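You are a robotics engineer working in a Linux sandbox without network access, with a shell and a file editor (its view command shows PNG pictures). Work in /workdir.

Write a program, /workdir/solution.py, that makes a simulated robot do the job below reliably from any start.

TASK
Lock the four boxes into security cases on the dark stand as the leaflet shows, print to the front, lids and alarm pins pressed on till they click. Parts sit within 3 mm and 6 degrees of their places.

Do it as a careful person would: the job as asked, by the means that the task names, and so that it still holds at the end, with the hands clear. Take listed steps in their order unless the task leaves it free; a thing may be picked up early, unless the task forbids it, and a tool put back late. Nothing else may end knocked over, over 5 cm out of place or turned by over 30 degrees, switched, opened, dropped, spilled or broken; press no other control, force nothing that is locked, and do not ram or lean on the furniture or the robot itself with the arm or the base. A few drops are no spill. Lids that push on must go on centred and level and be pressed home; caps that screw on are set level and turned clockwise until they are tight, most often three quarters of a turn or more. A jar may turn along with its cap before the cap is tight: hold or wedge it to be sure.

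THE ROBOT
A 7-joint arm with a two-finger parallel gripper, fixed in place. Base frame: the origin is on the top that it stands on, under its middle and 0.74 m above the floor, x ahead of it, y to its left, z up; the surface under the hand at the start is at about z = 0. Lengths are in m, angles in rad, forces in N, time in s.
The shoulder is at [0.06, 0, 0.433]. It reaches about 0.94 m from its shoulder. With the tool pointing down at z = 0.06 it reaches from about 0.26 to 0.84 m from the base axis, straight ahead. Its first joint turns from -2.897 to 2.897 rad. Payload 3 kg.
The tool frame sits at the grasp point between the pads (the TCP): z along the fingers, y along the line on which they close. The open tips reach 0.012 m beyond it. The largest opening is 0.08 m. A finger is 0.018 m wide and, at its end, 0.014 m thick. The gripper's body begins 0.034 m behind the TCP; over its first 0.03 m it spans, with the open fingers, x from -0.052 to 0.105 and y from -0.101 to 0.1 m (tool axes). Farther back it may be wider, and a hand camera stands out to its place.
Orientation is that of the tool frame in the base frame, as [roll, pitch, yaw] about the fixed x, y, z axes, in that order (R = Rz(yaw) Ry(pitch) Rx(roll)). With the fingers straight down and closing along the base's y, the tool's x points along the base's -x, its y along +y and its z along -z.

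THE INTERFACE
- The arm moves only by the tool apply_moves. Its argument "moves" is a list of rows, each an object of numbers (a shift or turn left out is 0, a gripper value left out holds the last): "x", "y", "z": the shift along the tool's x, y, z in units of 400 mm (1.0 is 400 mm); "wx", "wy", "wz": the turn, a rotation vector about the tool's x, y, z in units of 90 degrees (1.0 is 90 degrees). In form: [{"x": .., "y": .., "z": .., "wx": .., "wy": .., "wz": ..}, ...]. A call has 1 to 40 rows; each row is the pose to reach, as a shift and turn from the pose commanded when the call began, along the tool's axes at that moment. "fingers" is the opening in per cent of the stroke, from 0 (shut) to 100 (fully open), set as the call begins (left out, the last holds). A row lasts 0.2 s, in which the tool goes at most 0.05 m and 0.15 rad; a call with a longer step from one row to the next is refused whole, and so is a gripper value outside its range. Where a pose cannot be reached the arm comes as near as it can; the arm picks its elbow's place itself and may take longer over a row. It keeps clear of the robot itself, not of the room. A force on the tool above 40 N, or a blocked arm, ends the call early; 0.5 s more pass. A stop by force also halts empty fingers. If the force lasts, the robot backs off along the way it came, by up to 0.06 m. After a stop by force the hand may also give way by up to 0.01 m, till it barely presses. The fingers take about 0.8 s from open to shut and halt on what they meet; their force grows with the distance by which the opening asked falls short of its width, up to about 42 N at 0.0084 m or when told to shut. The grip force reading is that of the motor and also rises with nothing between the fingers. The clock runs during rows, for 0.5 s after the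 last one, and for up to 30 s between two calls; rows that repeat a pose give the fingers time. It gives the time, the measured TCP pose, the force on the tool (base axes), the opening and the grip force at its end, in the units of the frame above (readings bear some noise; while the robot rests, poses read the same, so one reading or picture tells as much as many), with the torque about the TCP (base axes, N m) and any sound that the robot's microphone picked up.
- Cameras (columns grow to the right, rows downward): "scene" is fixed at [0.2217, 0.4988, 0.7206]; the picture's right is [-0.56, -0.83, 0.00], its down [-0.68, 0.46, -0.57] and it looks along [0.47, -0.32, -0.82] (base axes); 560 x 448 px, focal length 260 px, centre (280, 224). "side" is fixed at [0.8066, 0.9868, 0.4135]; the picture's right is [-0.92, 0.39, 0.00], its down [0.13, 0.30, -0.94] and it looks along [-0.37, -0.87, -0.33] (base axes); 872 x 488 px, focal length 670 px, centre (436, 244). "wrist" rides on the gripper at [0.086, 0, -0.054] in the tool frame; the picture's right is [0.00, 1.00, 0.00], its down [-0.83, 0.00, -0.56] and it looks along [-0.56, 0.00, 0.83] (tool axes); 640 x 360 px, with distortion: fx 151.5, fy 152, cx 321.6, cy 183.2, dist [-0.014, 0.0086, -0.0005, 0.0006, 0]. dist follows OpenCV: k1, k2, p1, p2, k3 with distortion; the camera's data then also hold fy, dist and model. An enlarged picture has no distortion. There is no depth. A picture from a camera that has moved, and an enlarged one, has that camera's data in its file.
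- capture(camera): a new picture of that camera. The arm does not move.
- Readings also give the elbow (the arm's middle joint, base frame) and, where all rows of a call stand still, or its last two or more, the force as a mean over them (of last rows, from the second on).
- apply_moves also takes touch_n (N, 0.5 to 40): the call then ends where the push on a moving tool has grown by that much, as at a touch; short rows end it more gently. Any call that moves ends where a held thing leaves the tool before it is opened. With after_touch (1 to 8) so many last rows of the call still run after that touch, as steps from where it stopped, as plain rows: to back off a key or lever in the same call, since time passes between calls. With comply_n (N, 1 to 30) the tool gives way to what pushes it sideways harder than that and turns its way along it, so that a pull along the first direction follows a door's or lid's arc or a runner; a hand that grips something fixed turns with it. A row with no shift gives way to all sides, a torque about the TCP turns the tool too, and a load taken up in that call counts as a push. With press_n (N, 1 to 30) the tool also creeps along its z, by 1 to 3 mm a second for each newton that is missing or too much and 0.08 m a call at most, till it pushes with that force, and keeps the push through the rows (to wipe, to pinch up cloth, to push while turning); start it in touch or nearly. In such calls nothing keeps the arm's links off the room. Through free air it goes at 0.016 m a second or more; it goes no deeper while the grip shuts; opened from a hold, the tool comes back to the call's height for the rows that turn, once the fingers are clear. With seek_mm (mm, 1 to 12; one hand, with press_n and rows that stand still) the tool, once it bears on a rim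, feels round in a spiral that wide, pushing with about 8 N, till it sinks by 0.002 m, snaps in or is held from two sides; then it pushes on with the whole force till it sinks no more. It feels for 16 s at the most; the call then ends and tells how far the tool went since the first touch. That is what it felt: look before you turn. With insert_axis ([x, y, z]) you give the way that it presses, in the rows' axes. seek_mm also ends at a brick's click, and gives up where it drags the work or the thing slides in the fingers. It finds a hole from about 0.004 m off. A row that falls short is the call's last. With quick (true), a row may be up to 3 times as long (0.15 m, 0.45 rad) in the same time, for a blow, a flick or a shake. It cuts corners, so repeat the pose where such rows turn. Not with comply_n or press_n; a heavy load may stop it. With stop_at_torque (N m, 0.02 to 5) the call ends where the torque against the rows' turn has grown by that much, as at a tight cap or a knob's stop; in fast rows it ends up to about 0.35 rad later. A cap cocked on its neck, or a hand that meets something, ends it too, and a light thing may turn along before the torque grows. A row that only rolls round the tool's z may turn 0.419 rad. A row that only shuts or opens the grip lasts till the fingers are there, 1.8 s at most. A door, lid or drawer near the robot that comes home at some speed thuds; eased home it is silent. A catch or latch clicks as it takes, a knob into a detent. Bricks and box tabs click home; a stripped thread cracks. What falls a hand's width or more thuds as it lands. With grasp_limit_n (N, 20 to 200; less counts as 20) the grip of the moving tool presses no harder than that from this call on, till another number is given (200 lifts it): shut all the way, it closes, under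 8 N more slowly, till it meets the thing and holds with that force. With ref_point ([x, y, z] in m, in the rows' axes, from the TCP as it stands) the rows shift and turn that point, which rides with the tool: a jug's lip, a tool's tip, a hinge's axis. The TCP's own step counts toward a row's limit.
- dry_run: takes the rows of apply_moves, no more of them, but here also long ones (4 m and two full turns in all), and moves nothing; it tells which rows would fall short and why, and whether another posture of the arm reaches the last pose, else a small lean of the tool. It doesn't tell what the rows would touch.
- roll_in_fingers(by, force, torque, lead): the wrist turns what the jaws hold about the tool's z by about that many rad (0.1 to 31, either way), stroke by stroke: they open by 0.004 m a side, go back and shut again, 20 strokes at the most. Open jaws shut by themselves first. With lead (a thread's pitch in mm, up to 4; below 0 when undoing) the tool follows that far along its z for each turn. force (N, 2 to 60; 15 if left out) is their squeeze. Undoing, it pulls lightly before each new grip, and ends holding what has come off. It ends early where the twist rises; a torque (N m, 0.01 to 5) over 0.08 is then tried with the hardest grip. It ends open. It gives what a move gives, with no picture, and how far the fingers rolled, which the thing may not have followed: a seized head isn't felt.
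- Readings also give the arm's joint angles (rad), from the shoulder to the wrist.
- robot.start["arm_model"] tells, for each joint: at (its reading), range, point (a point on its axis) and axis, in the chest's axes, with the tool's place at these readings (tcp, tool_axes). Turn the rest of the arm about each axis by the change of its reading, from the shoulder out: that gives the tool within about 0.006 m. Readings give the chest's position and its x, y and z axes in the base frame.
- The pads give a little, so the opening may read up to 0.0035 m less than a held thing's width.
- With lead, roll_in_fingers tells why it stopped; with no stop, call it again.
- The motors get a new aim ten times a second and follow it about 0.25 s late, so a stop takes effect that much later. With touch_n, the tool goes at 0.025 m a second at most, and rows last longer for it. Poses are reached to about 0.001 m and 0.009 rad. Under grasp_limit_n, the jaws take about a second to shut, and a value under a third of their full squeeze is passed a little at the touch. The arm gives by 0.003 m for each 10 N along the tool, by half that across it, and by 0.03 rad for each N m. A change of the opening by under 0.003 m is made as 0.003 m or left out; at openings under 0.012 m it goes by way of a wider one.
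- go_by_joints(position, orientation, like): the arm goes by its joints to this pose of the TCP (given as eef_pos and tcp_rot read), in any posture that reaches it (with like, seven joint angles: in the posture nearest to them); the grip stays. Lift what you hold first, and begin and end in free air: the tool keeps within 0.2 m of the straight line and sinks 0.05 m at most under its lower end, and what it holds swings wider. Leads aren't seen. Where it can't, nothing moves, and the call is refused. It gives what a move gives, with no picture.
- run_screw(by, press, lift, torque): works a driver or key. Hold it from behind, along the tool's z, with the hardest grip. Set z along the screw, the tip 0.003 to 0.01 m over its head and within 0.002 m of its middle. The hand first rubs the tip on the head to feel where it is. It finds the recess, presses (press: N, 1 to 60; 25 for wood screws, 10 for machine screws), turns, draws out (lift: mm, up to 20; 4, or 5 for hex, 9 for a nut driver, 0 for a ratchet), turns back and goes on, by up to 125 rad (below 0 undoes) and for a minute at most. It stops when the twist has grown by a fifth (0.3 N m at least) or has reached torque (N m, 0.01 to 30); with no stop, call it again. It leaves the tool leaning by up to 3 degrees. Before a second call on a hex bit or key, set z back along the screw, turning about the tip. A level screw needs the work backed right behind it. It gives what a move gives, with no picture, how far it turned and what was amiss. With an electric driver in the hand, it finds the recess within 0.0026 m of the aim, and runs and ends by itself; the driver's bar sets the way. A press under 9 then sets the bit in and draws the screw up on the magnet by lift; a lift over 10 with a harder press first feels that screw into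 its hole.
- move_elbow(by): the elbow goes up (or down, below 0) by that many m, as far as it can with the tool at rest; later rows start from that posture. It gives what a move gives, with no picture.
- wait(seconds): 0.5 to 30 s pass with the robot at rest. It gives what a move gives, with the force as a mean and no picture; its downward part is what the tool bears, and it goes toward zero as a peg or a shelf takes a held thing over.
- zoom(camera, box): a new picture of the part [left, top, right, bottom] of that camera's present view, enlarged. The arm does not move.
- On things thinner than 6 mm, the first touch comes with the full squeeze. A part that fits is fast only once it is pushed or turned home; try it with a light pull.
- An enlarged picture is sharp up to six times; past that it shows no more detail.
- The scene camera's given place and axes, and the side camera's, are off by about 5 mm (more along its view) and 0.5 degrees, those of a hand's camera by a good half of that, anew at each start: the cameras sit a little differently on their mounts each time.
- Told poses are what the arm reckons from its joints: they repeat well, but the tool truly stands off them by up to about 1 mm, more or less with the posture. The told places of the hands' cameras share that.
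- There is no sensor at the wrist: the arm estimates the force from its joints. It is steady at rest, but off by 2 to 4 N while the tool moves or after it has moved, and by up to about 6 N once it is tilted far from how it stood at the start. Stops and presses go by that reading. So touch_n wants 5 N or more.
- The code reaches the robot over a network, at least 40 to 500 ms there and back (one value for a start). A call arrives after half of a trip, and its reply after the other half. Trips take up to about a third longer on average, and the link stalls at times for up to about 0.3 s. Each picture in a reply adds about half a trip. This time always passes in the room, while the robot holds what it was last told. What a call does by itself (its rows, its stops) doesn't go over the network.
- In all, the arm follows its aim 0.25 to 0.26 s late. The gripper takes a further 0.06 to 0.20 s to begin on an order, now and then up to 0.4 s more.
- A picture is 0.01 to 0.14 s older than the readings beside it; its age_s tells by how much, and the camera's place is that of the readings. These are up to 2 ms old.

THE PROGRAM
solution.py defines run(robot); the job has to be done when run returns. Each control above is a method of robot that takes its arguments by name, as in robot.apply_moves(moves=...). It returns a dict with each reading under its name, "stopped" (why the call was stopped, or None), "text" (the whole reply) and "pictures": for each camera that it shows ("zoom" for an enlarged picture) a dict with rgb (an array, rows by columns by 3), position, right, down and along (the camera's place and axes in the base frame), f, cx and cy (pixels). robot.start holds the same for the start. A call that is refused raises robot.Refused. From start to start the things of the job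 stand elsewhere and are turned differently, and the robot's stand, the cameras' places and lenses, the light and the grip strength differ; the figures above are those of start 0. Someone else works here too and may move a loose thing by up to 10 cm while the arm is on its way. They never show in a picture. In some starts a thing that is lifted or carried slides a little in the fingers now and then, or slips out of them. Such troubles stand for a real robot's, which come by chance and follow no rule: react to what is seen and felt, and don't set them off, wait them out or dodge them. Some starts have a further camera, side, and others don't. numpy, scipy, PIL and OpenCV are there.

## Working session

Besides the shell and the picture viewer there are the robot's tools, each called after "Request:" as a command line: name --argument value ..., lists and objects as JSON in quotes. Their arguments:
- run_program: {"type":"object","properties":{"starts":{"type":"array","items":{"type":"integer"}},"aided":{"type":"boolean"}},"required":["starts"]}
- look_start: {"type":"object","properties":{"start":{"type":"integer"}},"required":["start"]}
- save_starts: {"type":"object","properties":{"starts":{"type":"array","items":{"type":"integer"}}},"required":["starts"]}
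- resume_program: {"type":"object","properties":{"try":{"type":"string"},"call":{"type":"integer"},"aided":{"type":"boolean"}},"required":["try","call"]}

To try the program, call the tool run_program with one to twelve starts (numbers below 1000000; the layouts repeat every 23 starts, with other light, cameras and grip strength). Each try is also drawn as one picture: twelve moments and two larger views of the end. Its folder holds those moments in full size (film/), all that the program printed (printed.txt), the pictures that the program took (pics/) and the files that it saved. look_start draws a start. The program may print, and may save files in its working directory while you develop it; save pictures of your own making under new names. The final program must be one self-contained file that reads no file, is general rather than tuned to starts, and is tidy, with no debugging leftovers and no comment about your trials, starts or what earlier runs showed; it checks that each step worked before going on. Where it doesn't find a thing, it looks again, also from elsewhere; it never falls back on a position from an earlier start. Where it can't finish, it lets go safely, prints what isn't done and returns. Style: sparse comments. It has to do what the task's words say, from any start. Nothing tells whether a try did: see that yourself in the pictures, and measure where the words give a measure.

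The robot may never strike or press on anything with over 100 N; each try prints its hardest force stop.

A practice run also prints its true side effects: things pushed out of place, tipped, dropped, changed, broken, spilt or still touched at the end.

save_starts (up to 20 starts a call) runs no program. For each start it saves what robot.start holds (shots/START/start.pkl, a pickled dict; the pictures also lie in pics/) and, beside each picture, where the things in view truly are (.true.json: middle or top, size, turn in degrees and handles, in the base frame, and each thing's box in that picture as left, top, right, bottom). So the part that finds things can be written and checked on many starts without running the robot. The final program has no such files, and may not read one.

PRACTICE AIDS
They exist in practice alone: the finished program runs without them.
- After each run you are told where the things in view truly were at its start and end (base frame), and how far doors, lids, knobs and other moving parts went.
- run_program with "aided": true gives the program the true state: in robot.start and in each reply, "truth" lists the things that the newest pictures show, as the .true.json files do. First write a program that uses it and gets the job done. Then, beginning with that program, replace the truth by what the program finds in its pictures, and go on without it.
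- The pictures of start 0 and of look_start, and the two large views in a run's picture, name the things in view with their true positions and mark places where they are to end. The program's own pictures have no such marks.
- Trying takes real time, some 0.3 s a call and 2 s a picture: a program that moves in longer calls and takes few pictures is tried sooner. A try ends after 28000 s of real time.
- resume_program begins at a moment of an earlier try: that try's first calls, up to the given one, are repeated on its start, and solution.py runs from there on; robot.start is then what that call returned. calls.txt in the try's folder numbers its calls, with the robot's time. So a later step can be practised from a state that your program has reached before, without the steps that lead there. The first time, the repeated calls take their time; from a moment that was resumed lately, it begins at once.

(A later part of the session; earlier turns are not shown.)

Request:
run_program --starts '[0]' --aided true

```text
start 0: the program ran to its end; ended at 1 s after 11 calls; force stops 0; side effects: none; picture: runs/003_start0/film.png
truly, at the start (base frame, m): security case stand middle [0.472, 0.194, 0.013], turned -148.0 degrees; tall security case middle [0.784, 0.374, 0.055], turned -135.0 degrees; face serum box middle [0.403, -0.057, 0.049], turned -135.0 degrees; tall security case middle [0.696, 0.286, 0.055], turned -135.0 degrees; face serum box middle [0.332, -0.127, 0.049], turned -135.0 degrees; wide security case middle [0.728, 0.43, 0.039], turned -135.0 degrees; whitening strips box middle [0.346, 0.0, 0.033], turned -135.0 degrees; wide security case middle [0.639, 0.342, 0.039], turned -135.0 degrees; whitening strips box middle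 [0.276, -0.071, 0.033], turned -135.0 degrees; short case lid middle [0.692, 0.077, 0.016], turned -138.0 degrees; alarm pin middle [0.212, -0.042, 0.03], turned -135.0 degrees; short case lid middle [0.6, -0.007, 0.016], turned -138.0 degrees; alarm pin middle [0.247, -0.007, 0.03], turned -135.0 degrees; long case lid middle [0.638, 0.136, 0.016], turned -138.0 degrees; alarm pin middle [0.283, 0.028, 0.03], turned -135.0 degrees; long case lid middle [0.546, 0.052, 0.016], turned -138.0 degrees
truly, at the end (base frame, m): security case stand middle [0.472, 0.194, 0.013], turned -148.0 degrees; tall security case middle [0.784, 0.374, 0.055], turned -135.0 degrees; face serum box middle [0.403, -0.057, 0.049], turned -135.0 degrees; tall security case middle [0.696, 0.286, 0.055], turned -135.0 degrees; face serum box middle [0.332, -0.127, 0.049], turned -135.0 degrees; wide security case middle [0.728, 0.43, 0.039], turned -135.0 degrees; whitening strips box middle [0.346, 0.0, 0.033], turned -135.0 degrees; wide security case middle [0.639, 0.342, 0.039], turned -135.0 degrees; whitening strips box middle [0.276, -0.071, 0.033], turned -135.0 degrees; short case lid middle [0.692, 0.077, 0.016], turned -138.0 degrees; alarm pin middle [0.212, -0.042, 0.03], turned -135.0 degrees; short case lid middle [0.6, -0.007, 0.016], turned -138.0 degrees; alarm pin middle [0.247, -0.007, 0.03], turned -135.0 degrees; long case lid middle [0.638, 0.136, 0.016], turned -138.0 degrees; alarm pin middle [0.283, 0.028, 0.03], turned -135.0 degrees; long case lid middle [0.546, 0.052, 0.016], turned -138.0 degrees
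'along': array([ 5.624e-01, -4.000e-04, -8.269e-01]), 'f': 285.1, 'cx': 526.3, 'cy': 118.9, 'age_s': 0.1}
[{'name': 'security case stand', 'centre': [0.472, 0.194, 0.013], 'size': [0.26, 0.15, 0.026], 'yaw': -148.0, 'tilt': 0, 'foot_top_z': [0.0, 0.026]}, {'name': 'tall security case', 'centre': [0.784, 0.374, 0.055], 'size': [0.072, 0.04, 0.102], 'yaw': -135.0, 'tilt': 0, 'foot_top_z': [0.004, 0.106]}, {'name': 'face serum box', 'centre': [0.403, -0.057, 0.049], 'size': [0.041, 0.031, 0.089], 'yaw': -135.0, 'tilt': 0, 'foot_top_z': [0.004, 0.093]}, {'name': 'tall security case', 'centre': [0.696, 0.286, 0.055], 'size': [0.072, 0.04, 0.102], 'yaw': -135.0, 'tilt': 0, 'foot_top_z': [0.004, 0.106]}, {'name': 'face serum box', 'centre': [0.332, -0.127, 0.049], 'size': [0.041, 0.031, 0.089], 'yaw': -135.0, 'tilt': 0, 'foot_top_z': [0.004, 0.093]}, {'name': 'wide security case', 'centre': [0.728, 0.43, 0.039], 'size': [0.104, 0.034, 0.07], 'yaw': -135.0, 'tilt': 0, 'foot_top_z': [0.004, 0.074]}, {'name': 'whitening strips box', 'centre': [0.346, 0.0, 0.033], 'size': [0.073, 0.025, 0.057], 'yaw': -135.0, 'tilt': 0, 'foot_top_z': [0.004, 0.061]}, {'name': 'wide security case', 'centre': [0.639, 0.342, 0.039], 'size': [0.104, 0.034, 0.07], 'yaw': -135.0, 'tilt': 0, 'foot_top_z': [0.004, 0.074]}, {'name': 'whitening strips box', 'centre': [0.276, -0.071, 0.033], 'size': [0.073, 0.025, 0.057], 'yaw': -135.0, 'tilt': 0, 'foot_top_z': [0.004, 0.061]}, {'name': 'short case lid', 'centre': [0.692, 0.077, 0.016], 'size': [0.072, 0.04, 0.021], 'yaw': -138.0, 'tilt': 0, 'foot_top_z': [0.005, 0.026]}, {'name': 'alarm pin', 'centre': [0.212, -0.042, 0.03], 'size': [0.019, 0.019, 0.047], 'yaw': -135.0, 'tilt': 0, 'foot_top_z': [0.006, 0.053]}, {'name': 'short case lid', 'centre': [0.6, -0.007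, 0.016], 'size': [0.072, 0.04, 0.021], 'yaw': -138.0, 'tilt': 0, 'foot_top_z': [0.005, 0.026]}, {'name': 'alarm pin', 'centre': [0.247, -0.007, 0.03], 'size': [0.019, 0.019, 0.047], 'yaw': -135.0, 'tilt': 0, 'foot_top_z': [0.006, 0.053]}, {'name': 'long case lid', 'centre': [0.638, 0.136, 0.016], 'size': [0.104, 0.034, 0.021], 'yaw': -138.0, 'tilt': 0, 'foot_top_z': [0.005, 0.026]}, {'name': 'alarm pin', 'centre': [0.283, 0.028, 0.03], 'size': [0.019, 0.019, 0.047], 'yaw': -135.0, 'tilt': 0, 'foot_top_z': [0.006, 0.053]}, {'name': 'long case lid', 'centre': [0.546, 0.052, 0.016], 'size': [0.104, 0.034, 0.021], 'yaw': -138.0, 'tilt': 0, 'foot_top_z': [0.005, 0.026]}]
['Refused', 'start']
```

```bash
cd /workdir && ls -R runs/003_start0 | head -80; head -c 3500 runs/003_start0/printed.txt; cat runs/003_start0/calls.txt
```

```text
runs/003_start0:
boxes_scene.png
boxes_side.png
calls.txt
cases_scene.png
cases_side.png
film
film.png
leaf_scene.png
leaf_side.png
leaf_wrist.png
lids_scene.png
lids_side.png
pics
printed.txt
solution.py
stand_scene.png
stand_side.png

runs/003_start0/film:
00_0s.png
01_0s.png
02_0s.png
03_0s.png
04_0s.png
05_0s.png
06_1s.png
07_1s.png
08_1s.png
09_1s.png
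10_1s.png
11_1s.png

runs/003_start0/pics:
000_scene.json
000_scene.png
000_side.json
000_side.png
000_wrist.json
000_wrist.png
001_zoom.json
001_zoom.png
002_zoom.json
002_zoom.png
003_zoom.json
003_zoom.png
004_zoom.json
004_zoom.png
005_zoom.json
005_zoom.png
006_zoom.json
006_zoom.png
007_zoom.json
007_zoom.png
008_zoom.json
008_zoom.png
009_zoom.json
009_zoom.png
010_zoom.json
010_zoom.png
011_zoom.json
011_zoom.png
leaf_side (488, 872, 3) {'position': array([0.8066, 0.9868, 0.4135]), 'right': array([-0.9215,  0.3883,  0.    ]), 'down': array([ 0.1272,  0.3019, -0.9448]), 'along': array([-0.3669, -0.8707, -0.3276]), 'f': 1487.0, 'cx': 870.8, 'cy': 363.8, 'age_s': 0.11}
2.22 times; it has an f, cx and cy of its own
dict_keys(['stopped', 'text', '2.22 times; it has an f, cx and cy of its own', 'truth', 'pictures'])
leaf_scene (448, 560, 3) {'position': array([0.2217, 0.4988, 0.7206]), 'right': array([-0.5636, -0.8261,  0.    ]), 'down': array([-0.6798,  0.4638, -0.5681]), 'along': array([ 0.4693, -0.3202, -0.8229]), 'f': 969.5, 'cx': -56.0, 'cy': 518.9, 'age_s': 0.097}
cases_side (488, 872, 3) {'position': array([0.8066, 0.9868, 0.4135]), 'right': array([-0.9215,  0.3883,  0.    ]), 'down': array([ 0.1272,  0.3019, -0.9448]), 'along': array([-0.3669, -0.8707, -0.3276]), 'f': 1572.8, 'cx': 825.5, 'cy': -84.5, 'age_s': 0.115}
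boxes_side (488, 872, 3) {'position': array([0.8066, 0.9868, 0.4135]), 'right': array([-0.9215,  0.3883,  0.    ]), 'down': array([ 0.1272,  0.3019, -0.9448]), 'along': array([-0.3669, -0.8707, -0.3276]), 'f': 2726.2, 'cx': 338.4, 'cy': 300.9, 'age_s': 0.102}
lids_side (488, 872, 3) {'position': array([0.8066, 0.9868, 0.4135]), 'right': array([-0.9215,  0.3883,  0.    ]), 'down': array([ 0.1272,  0.3019, -0.9448]), 'along': array([-0.3669, -0.8707, -0.3276]), 'f': 3271.5, 'cx': 1026.5, 'cy': 19.5, 'age_s': 0.098}
stand_side (488, 872, 3) {'position': array([0.8066, 0.9868, 0.4135]), 'right': array([-0.9215,  0.3883,  0.    ]), 'down': array([ 0.1272,  0.3019, -0.9448]), 'along': array([-0.3669, -0.8707, -0.3276]), 'f': 2516.5, 'cx': 383.4, 'cy': -22.5, 'age_s': 0.107}
cases_scene (448, 560, 3) {'position': array([0.2217, 0.4988, 0.7206]), 'right': array([-0.5636, -0.8261,  0.    ]), 'down': array([-0.6798,  0.4638, -0.5681]), 'along': array([ 0.4693, -0.3202, -0.8229]), 'f': 1454.3, 'cx': 560.0, 'cy': 274.4, 'age_s': 0.129}
lids_scene (448, 560, 3) {'position': array([0.2217, 0.4988, 0.7206]), 'right': array([-0.5636, -0.8261,  0.    ]), 'down': array([-0.6798,  0.4638, -0.5681]), 'along': array([ 0.4693, -0.3202, -0.8229]), 'f': 1530.9, 'cx': 29.5, 'cy': 336.0, 'age_s': 0.105}
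stand_scene (448, 560, 3) {'position': array([0.2217, 0.4988, 0.7206]), 'right': array([-0.5636, -0.8261,  0.    ]), 'down': array([-0.6798,  0.4638, -0.5681]), 'along': array([ 0.4693, -0.3202, -0.8229]), 'f': 1292.7, 'cx': 80.9, 'cy': 69.7, 'age_s': 0.114}
boxes_scene (448, 560, 3) {'position': array([0.2217, 0.4988, 0.7206]), 'right': array([-0.5636, -0.8261,  0.    ]), 'down': array([-0.6798,  0.4638, -0.5681]), 'along': array([ 0.4693, -0.3202, -0.8229]), 'f': 1292.7, 'cx': -404.4, 'cy': 119.5, 'age_s': 0.101}
leaf_wrist (358, 640, 3) {'position': array([0.3585, 0.0257, 0.4001]), 'right': array([ 6.e-04,  1.e+00, -1.e-04]), 'down': array([ 8.269e-01, -4.000e-04,  5.624e-01]), 'along': array([ 5.624e-01, -4.000e-04, -8.269e-01]), 'f': 285.1, 'cx': 526.3, 'cy': 118.9, 'age_s': 0.1}
[{'name': 'security case stand', 'centre': [0.472, 0.194, 0.013], 'size': [0.26, 0.15, 0.026], 'yaw': -148.0, 'tilt': 0, 'foot_top_z': [0.0, 0.026]}, {'name': 'tall security case', 'centre': [0.784, 0.374, 0.055], 'size': [0.072, 0.04, 0.102], 'yaw': -135.0, 'tilt': 0, 'foot_top_z': [0.004, 0.106]}, {'name': 'face serum box', 'centre': [0.403, -0.057, 0.049], 'size': [0.041, 0.031, 0.089], 'yaw': -135.0, 'tilt': 0, 'foot_top_z': [0.004, 0.093]}, {'name': 'tall security case', 1 0.1 s zoom
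2 0.2 s zoom
3 0.3 s zoom
4 0.4 s zoom
5 0.6 s zoom
6 0.7 s zoom
7 0.8 s zoom
8 0.9 s zoom
9 1.0 s zoom
10 1.1 s zoom
11 1.2 s zoom
```

View /workdir/runs/003_start0/leaf_side.png

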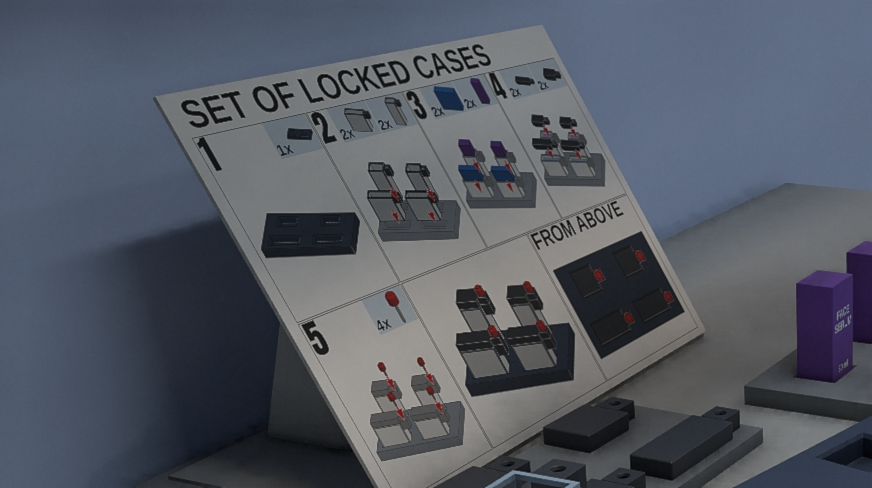

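View /workdir/runs/003_start0/cases_side.png

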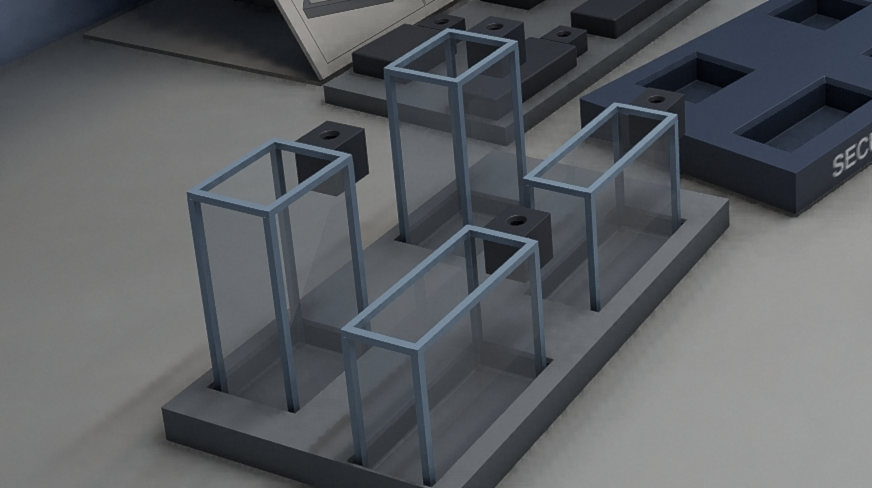

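```bash
cd /workdir/runs/003_start0 && python3 -c "
import cv2,numpy as np
a=[cv2.imread(n+'_scene.png') for n in ['cases','lids','stand','boxes']]
cv2.imwrite('/workdir/tmp/a.png',np.vstack([np.hstack(a[:2]),np.hstack(a[2:])]))
a=[cv2.imread(n+'_side.png') for n in ['lids','stand','boxes']]
cv2.imwrite('/workdir/tmp/b.png',np.vstack(a))
"
```

```text
(no output)
```

View /workdir/tmp/a.png

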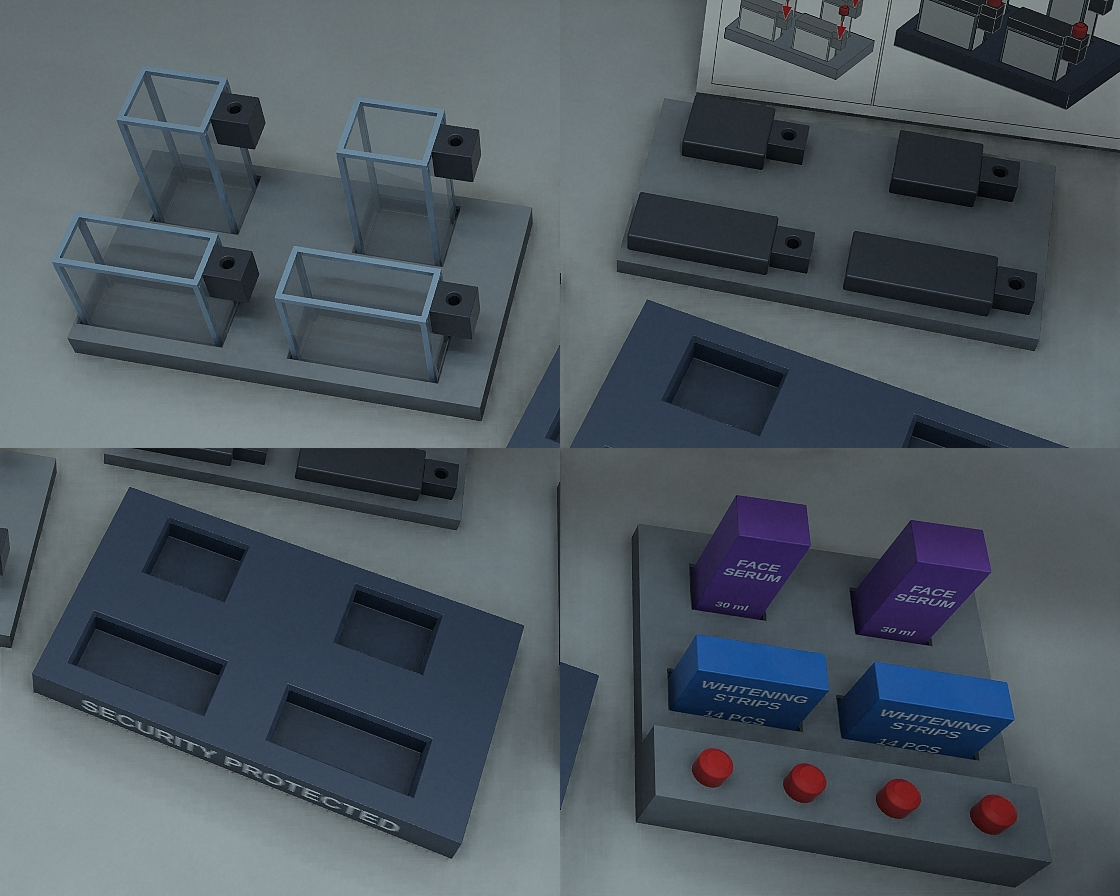

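View /workdir/tmp/b.png

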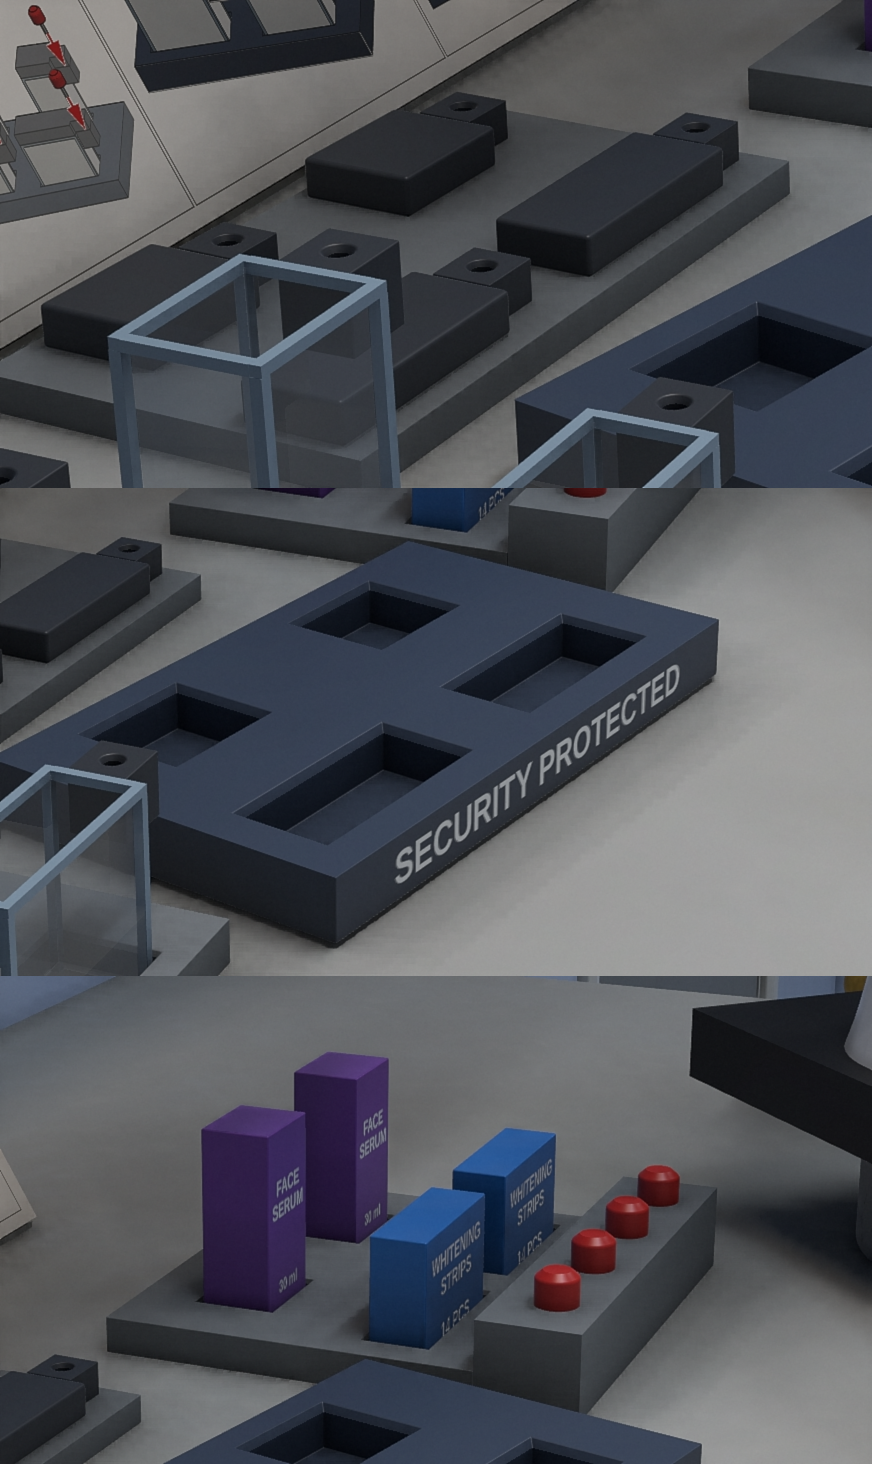

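```bash
cd /workdir && cat > tmp/common.py <<'E'
import json, pickle, numpy as np, cv2
def truth(s):
    T={}
    for c in ['scene','wrist','side']:
        try:
            for t in json.load(open(f'/workdir/shots/{s}/pics/000_{c}.true.json'))['things']:
                T[(t['name'],tuple(t['centre']))]=t
        except Exception as e: pass
    return list(T.values())
def start(s): return pickle.load(open(f'/workdir/shots/{s}/start.pkl','rb'))
def ray(p,u,v):
    d=np.array(p['along'])+np.array(p['right'])*(u-p['cx'])/p['f']+np.array(p['down'])*(v-p['cy'])/p['f']
    return np.array(p['position']),d
def onz(p,u,v,z):
    o,d=ray(p,u,v); return o+d*(z-o[2])/d[2]
def proj(p,X):
    X=np.atleast_2d(X)-np.array(p['position'])
    z=X@p['along']
    return np.c_[p['cx']+p['f']*(X@p['right'])/z,p['cy']+p['f']*(X@p['down'])/z]
E
cat > tmp/lay.py <<'E'
import sys; sys.path.insert(0,'tmp')
from common import *
for s in range(23):
    T=truth(s)
    g=lambda n:[t for t in T if n in t['name']]
    st=g('stand')[0]
    def m(L): return np.mean([t['centre'][:2] for t in L],0), L[0]['yaw']
    c,l,b=m(g('security case')[1:]),m(g('lid')),m(g('box'))
    pins=np.array([t['centre'][:2] for t in g('pin')])
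    d=np.linalg.norm(pins-[.06,0],axis=1)
    far=max(np.linalg.norm(np.array(t['centre'][:2])-[.06,0]) for t in T)
    print(s,'stand',st['centre'][:2],st['yaw'],'case',c[0].round(3),c[1],'lid',l[0].round(3),l[1],'box',b[0].round(3),b[1],'pin',pins[d.argmin()],d.min().round(3),'far',far.round(3))
E
python3 tmp/lay.py
python3 - <<'E'
import sys; sys.path.insert(0,'/workdir/tmp')
from common import *
ims=[]
for s in [0,2,4,9,17,18]:
    p=start(s)['pictures']['side']
    ims.append(p['rgb'])
cv2.imwrite('/workdir/tmp/a.png',np.vstack([np.hstack(ims[i:i+2]) for i in (0,2,4)])[...,::-1])
E
```

```text
0 stand [0.472, 0.194] -148.0 case [0.712 0.358] -135.0 lid [0.619 0.064] -138.0 box [ 0.339 -0.064] -135.0 pin [ 0.212 -0.042] 0.158 far 0.815
1 stand [0.429, -0.199] 178.0 case [ 0.706 -0.25 ] 180.0 lid [ 0.418 -0.394] 179.0 box [ 0.147 -0.285] -178.0 pin [ 0.068 -0.183] 0.183 far 0.766
2 stand [0.406, -0.212] -170.0 case [ 0.706 -0.244] -174.0 lid [ 0.41  -0.395] -180.0 box [ 0.145 -0.285] -180.0 pin [ 0.07 -0.18] 0.18 far 0.765
3 stand [0.493, 0.169] -133.0 case [0.708 0.359] -128.0 lid [0.616 0.043] -135.0 box [ 0.349 -0.064] -133.0 pin [ 0.221 -0.047] 0.168 far 0.815
4 stand [0.185, 0.459] -94.0 case [0.25  0.756] -90.0 lid [0.382 0.478] -98.0 box [0.285 0.195] -90.0 pin [0.18 0.12] 0.17 far 0.851
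5 stand [0.427, -0.194] 179.0 case [ 0.703 -0.26 ] 179.0 lid [ 0.435 -0.388] -175.0 box [ 0.145 -0.285] -180.0 pin [ 0.07 -0.18] 0.18 far 0.767
6 stand [0.47, 0.201] -143.0 case [0.712 0.358] -135.0 lid [0.612 0.059] -140.0 box [ 0.339 -0.064] -135.0 pin [ 0.212 -0.042] 0.158 far 0.815
7 stand [0.231, 0.478] -86.0 case [0.248 0.756] -95.0 lid [0.405 0.466] -90.0 box [0.288 0.203] -87.0 pin [0.186 0.123] 0.176 far 0.848
8 stand [0.412, -0.198] 168.0 case [ 0.706 -0.25 ] 180.0 lid [ 0.392 -0.387] 178.0 box [ 0.145 -0.285] -180.0 pin [ 0.07 -0.18] 0.18 far 0.766
9 stand [0.275, -0.022] -143.0 case [0.511 0.14 ] -136.0 lid [ 0.416 -0.134] -136.0 box [ 0.127 -0.276] -135.0 pin [ 0.071 -0.184] 0.184 far 0.545
10 stand [0.463, 0.178] -139.0 case [0.709 0.347] -140.0 lid [0.612 0.06 ] -141.0 box [ 0.339 -0.064] -135.0 pin [ 0.212 -0.042] 0.158 far 0.806
11 stand [0.421, -0.204] 171.0 case [ 0.704 -0.256] -179.0 lid [ 0.436 -0.389] -180.0 box [ 0.145 -0.285] -180.0 pin [ 0.07 -0.18] 0.18 far 0.767
12 stand [0.422, -0.202] 163.0 case [ 0.706 -0.25 ] 180.0 lid [ 0.416 -0.405] -180.0 box [ 0.149 -0.284] 180.0 pin [ 0.074 -0.179] 0.18 far 0.766
13 stand [0.45, 0.15] -134.0 case [0.676 0.323] -135.0 lid [0.556 0.003] -131.0 box [ 0.304 -0.099] -135.0 pin [ 0.177 -0.078] 0.141 far 0.768
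14 stand [0.195, 0.458] -93.0 case [0.25  0.756] -90.0 lid [0.378 0.464] -100.0 box [0.285 0.195] -90.0 pin [0.18 0.12] 0.17 far 0.851
15 stand [0.359, -0.228] -178.0 case [ 0.652 -0.264] -178.0 lid [ 0.38 -0.4 ] 178.0 box [ 0.095 -0.285] -180.0 pin [ 0.07 -0.18] 0.18 far 0.722
16 stand [0.458, 0.187] -134.0 case [0.712 0.358] -135.0 lid [0.625 0.062] -134.0 box [ 0.339 -0.064] -135.0 pin [ 0.212 -0.042] 0.158 far 0.815
17 stand [0.208, 0.476] -88.0 case [0.253 0.753] -86.0 lid [0.378 0.448] -87.0 box [0.285 0.195] -90.0 pin [0.18 0.12] 0.17 far 0.849
18 stand [0.458, 0.143] -136.0 case [0.676 0.323] -135.0 lid [0.58  0.041] -135.0 box [ 0.304 -0.099] -135.0 pin [ 0.177 -0.078] 0.141 far 0.768
19 stand [0.463, 0.194] -138.0 case [0.71  0.348] -139.0 lid [0.613 0.052] -133.0 box [ 0.339 -0.064] -135.0 pin [ 0.212 -0.042] 0.158 far 0.808
20 stand [0.365, -0.186] -174.0 case [ 0.656 -0.25 ] 180.0 lid [ 0.373 -0.381] 176.0 box [ 0.103 -0.293] -178.0 pin [ 0.074 -0.189] 0.19 far 0.72
21 stand [0.222, 0.475] -88.0 case [0.25  0.756] -90.0 lid [0.392 0.486] -93.0 box [0.282 0.2  ] -86.0 pin [0.183 0.117] 0.17 far 0.851
22 stand [0.37, -0.218] 175.0 case [ 0.656 -0.25 ] 180.0 lid [ 0.366 -0.405] -180.0 box [ 0.098 -0.287] -176.0 pin [ 0.067 -0.184] 0.184 far 0.72
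```

View /workdir/tmp/a.png

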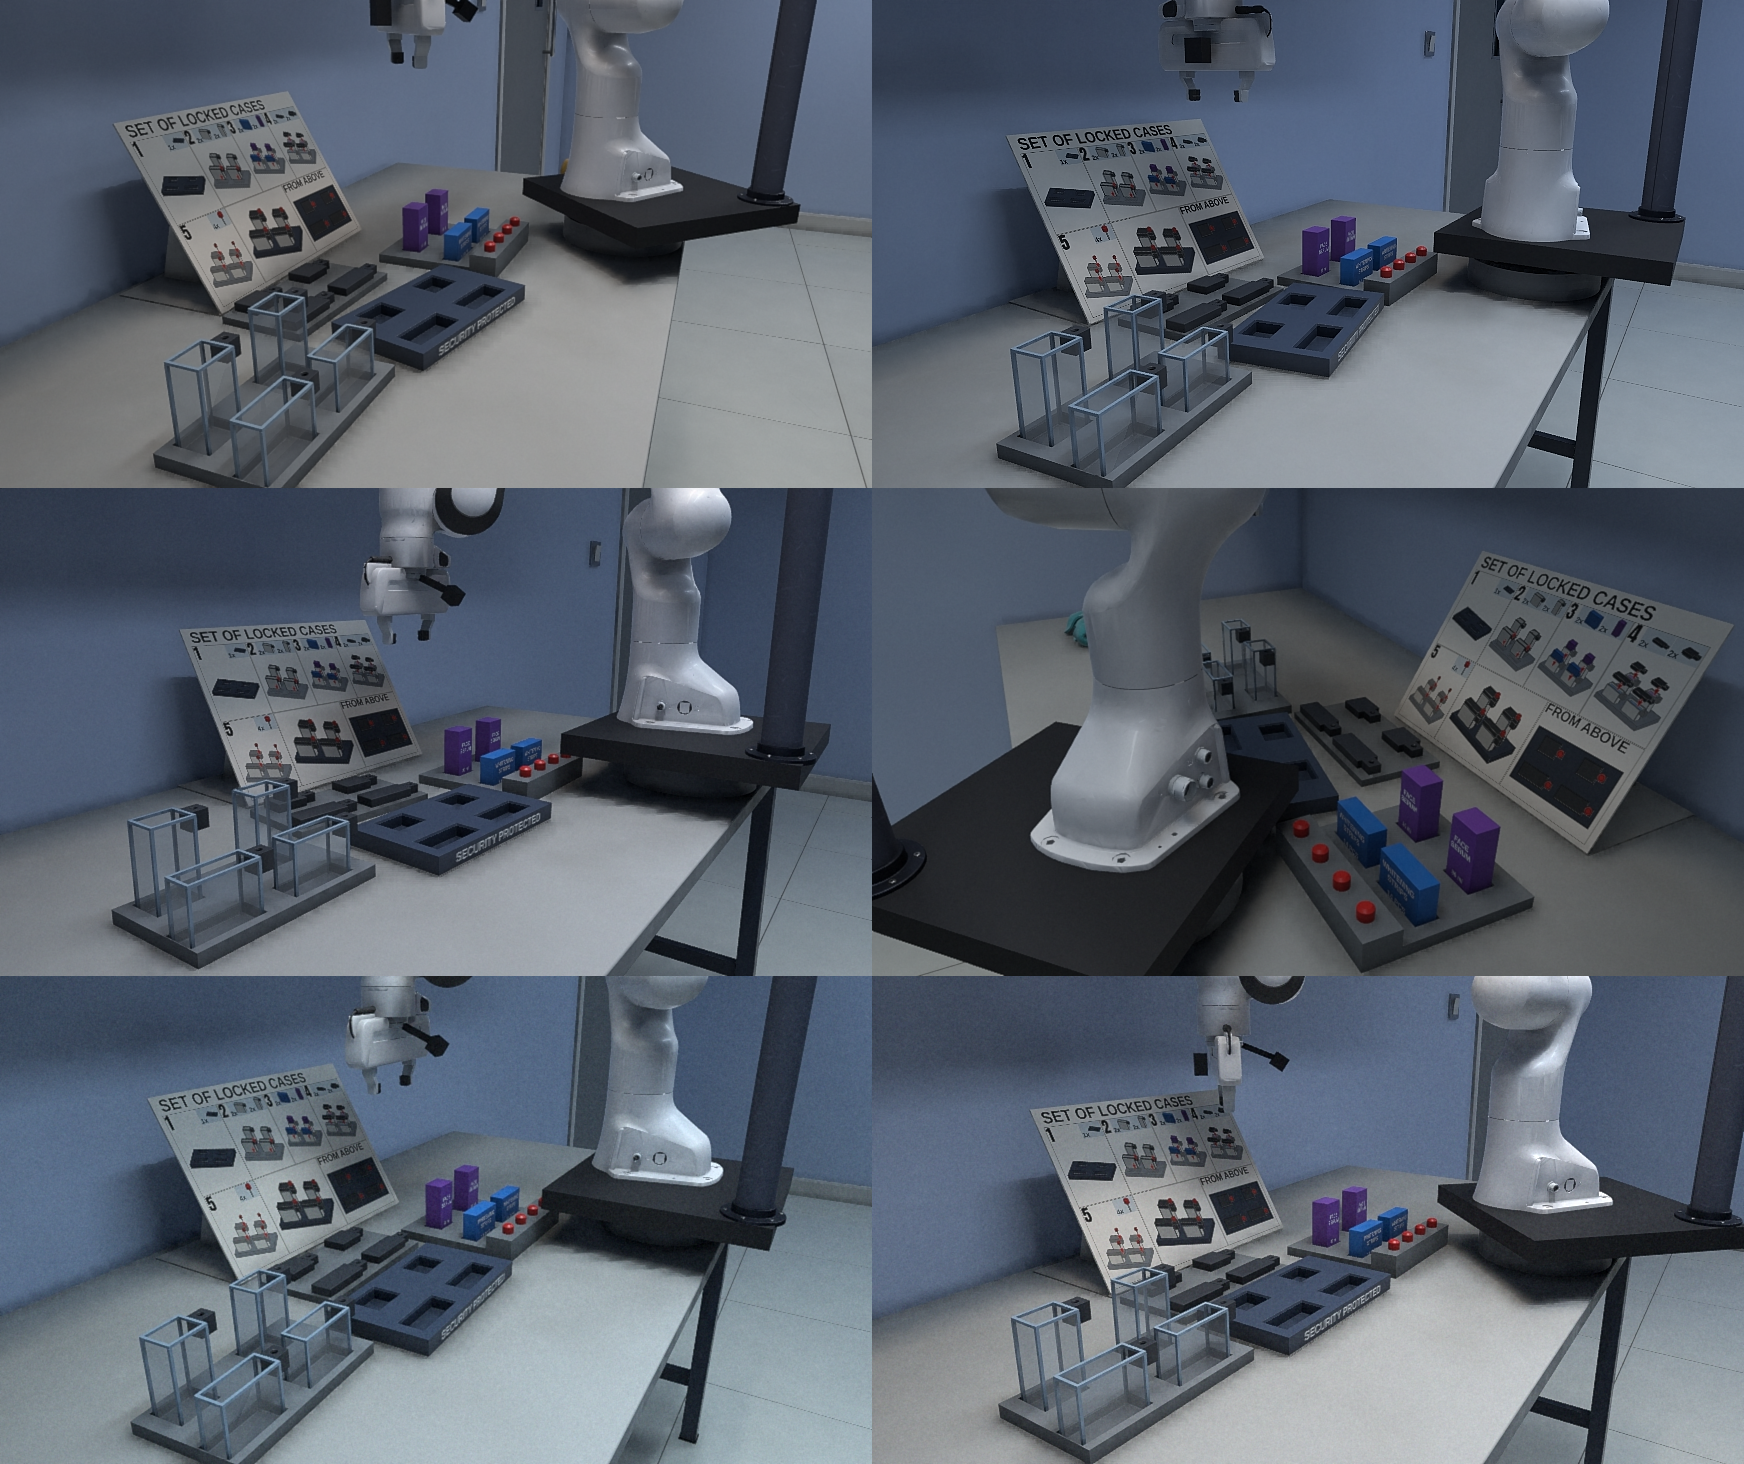

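```bash
cd /workdir && python3 - <<'E'
import sys; sys.path.insert(0,'/workdir/tmp')
from common import *
def draw(p,S=2):
    im=cv2.resize(p['rgb'],None,fx=S,fy=S,interpolation=cv2.INTER_CUBIC)
    im=np.clip(im.astype(float)*1.6,0,255).astype(np.uint8)
    return im
p=start(0)['pictures']['side']
for uv in [(523,180),(638,230),(800,207),(638,247)]:
    print(uv,onz(p,*uv,0.1).round(3))
p=start(0)['pictures']['scene']
for uv in [(408,352),(503,267)]:
    print(uv,onz(p,*uv,0.1).round(3))
p=start(6)['pictures']['scene']
for uv in [(157,270),(265,243),(232,182),(152,190)]:
    print(uv,onz(p,*uv,0.1).round(3))
p=start(16)['pictures']['scene']
for uv in [(127,297),(254,299),(262,214),(165,214)]:
    print(uv,onz(p,*uv,0.1).round(3))
ims=[]
for s in [6,16,18,7]:
    p=start(s)['pictures']['scene']
    im=draw(p)
    C=np.array([[.15,-.14,.1],[.15,.16,.1],[-.19,.16,.1],[-.19,-.14,.1]])
    cv2.polylines(im,[(proj(p,C)*2).astype(np.int32)],True,(255,0,0),1)
    ims.append(im)
cv2.imwrite('/workdir/tmp/a.png',np.vstack([np.hstack(ims[i:i+2]) for i in (0,2)])[...,::-1])
E
```

```text
(523, 180) [ 0.148 -0.135  0.1  ]
(638, 230) [0.148 0.213 0.1  ]
(800, 207) [-0.188  0.217  0.1  ]
(638, 247) [0.198 0.276 0.1  ]
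(408, 352) [0.141 0.218 0.1  ]
(503, 267) [ 0.136 -0.146  0.1  ]
(157, 270) [-0.202 -0.12   0.1  ]
(265, 243) [ 0.135 -0.151  0.1  ]
(232, 182) [0.104 0.164 0.1  ]
(152, 190) [-0.198  0.235  0.1  ]
(127, 297) [-0.201 -0.12   0.1  ]
(254, 299) [ 0.142 -0.119  0.1  ]
(262, 214) [0.139 0.234 0.1  ]
(165, 214) [-0.218  0.226  0.1  ]
```

View /workdir/tmp/a.png

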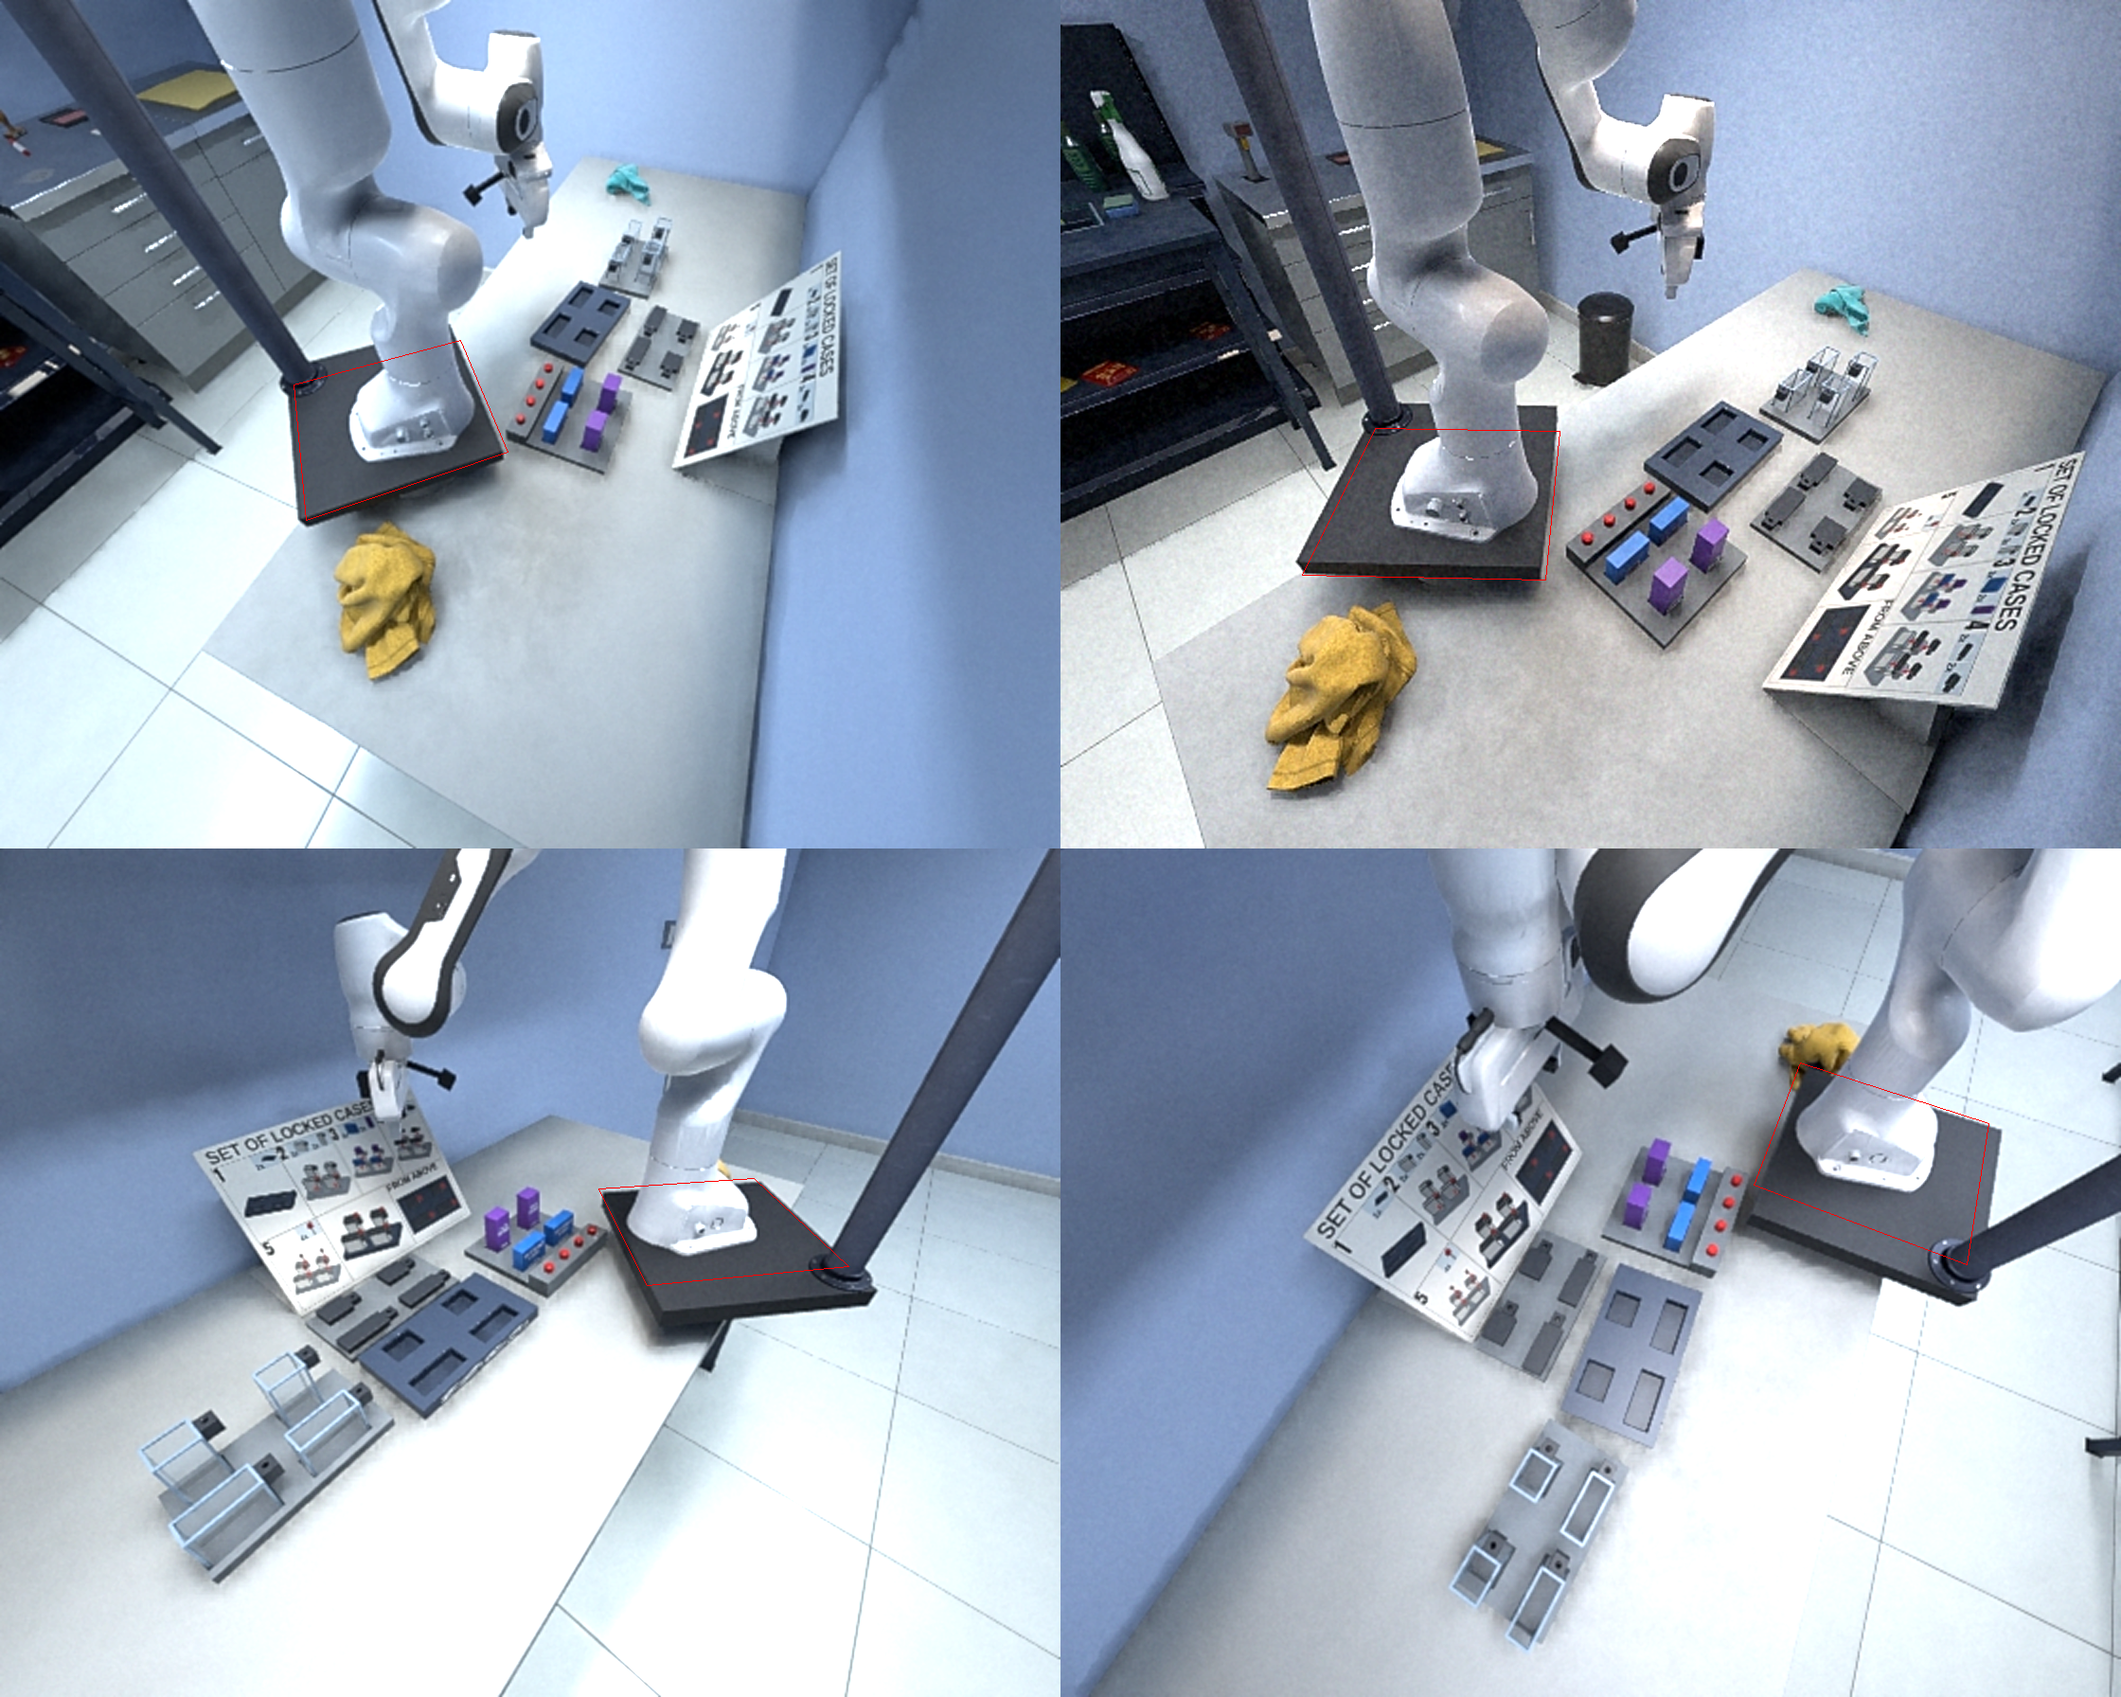

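```bash
cd /workdir && cat > solution.py <<'E'
import numpy as np, cv2, time, pickle
from scipy.spatial.transform import Rotation as Rot
def Rz(a): return Rot.from_euler('z',a).as_matrix()
def Ry(a): return Rot.from_euler('y',a).as_matrix()
def Rx(a): return Rot.from_euler('x',a).as_matrix()
def run(robot):
    S={'r':robot.start}
    log=[]
    def pose():
        r=S['r']; return np.array(r['eef_pos']),Rot.from_euler('xyz',r['tcp_rot']).as_matrix()
    def move(p,R,**kw):
        p0,R0=pose()
        d=R0.T@(np.array(p)-p0); w=Rot.from_matrix(R0.T@R).as_rotvec()
        n=int(max(np.linalg.norm(d)/.04,np.linalg.norm(w)/.13))+1
        rows=[dict(zip(['x','y','z','wx','wy','wz'],map(float,np.r_[d/.4,w/(np.pi/2)]*min(k/n,1)))) for k in range(1,n+2)]
        t=time.time()
        r=robot.apply_moves(moves=rows,**kw); S['r']=r
        p1,R1=pose()
        print('move',round(time.time()-t,2),'err',((p1-p)*1e3).round(1),Rot.from_matrix(R.T@R1).as_rotvec().round(4),r['stopped'],list(r['pictures']),r['joint angles'],r['time_s'])
        return r
    def zoom(X,k,name):
        p0,R0=pose()
        c=R0.T@(np.array(X)-p0)-[.086,0,-.054]
        z=c@[-.5623,0,.8269]; u=321.6+151.5*c[1]/z; v=183.2+151.5*(c@[-.8269,0,-.5623])/z
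        w,h=320/k,180/k
        u=np.clip(u,w,640-w); v=np.clip(v,h,360-h)
        t=time.time()
        r=robot.zoom(camera='wrist',box=[float(u-w),float(v-h),float(u+w),float(v+h)])
        print('zoom',name,round(time.time()-t,2))
        log.append(dict(name=name,pic=r['pictures']['zoom'],reading={k:v for k,v in S['r'].items() if k!='pictures'}))
    T=robot.start['truth']
    def tool(yaw,tilt=0): return Rz(yaw)@Ry(tilt)@Rx(np.pi)
    def look(X,yaw,h,back,k,name,tilt=0):
        R=tool(yaw,tilt)
        p=np.array(X)+[0,0,h]-back*Rz(yaw)[:,0]
        move(p,R)
        zoom(X,k,name)
    st=[t for t in T if 'stand' in t['name']][0]
    c=np.array(st['centre']); c[2]=.026; yaw=np.radians(st['yaw'])
    r=move(c+[0,0,.25],tool(yaw)); print(r['text'])
    for dy in (0,1.3,-1.3):
        look(c,yaw+dy,.15,0,2,'stand')
    for dy in (0,1.3,-1.3):
        q=c+Rz(yaw)@[-.06,-.035,0]
        look(q,yaw+dy,.06,0,3,'pocket')
    for op in (100,50,10):
        move(*pose(),fingers=op); S['r']=robot.wait(seconds=1.0)
        p,R=pose(); zoom(p,3,'fing')
    move(c+[0,0,.2],tool(yaw),fingers=100)
    def pick(name):
        L=[t for t in T if name in t['name']]
        t=min(L,key=lambda t:abs(np.linalg.norm(t['centre'][:2])-.45))
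        c=np.array(t['centre']); c[2]=t['foot_top_z'][1]
        return c,np.radians(t['yaw'])
    for name,h,k in (('long case lid',.05,3),('tall security',.04,3),('wide security',.075,3),('serum',.05,4),('whitening',.07,3.5)):
        c,yaw=pick(name)
        move(c+[0,0,.12],tool(yaw))
        for dy in (0,.9,-.9):
            look(c-[0,0,.015],yaw+dy,h+.015,0,k,name)
        move(c+[0,0,.12],tool(yaw))
    pickle.dump(log,open('log.pkl','wb'))
E
```

```text
(no output)
```

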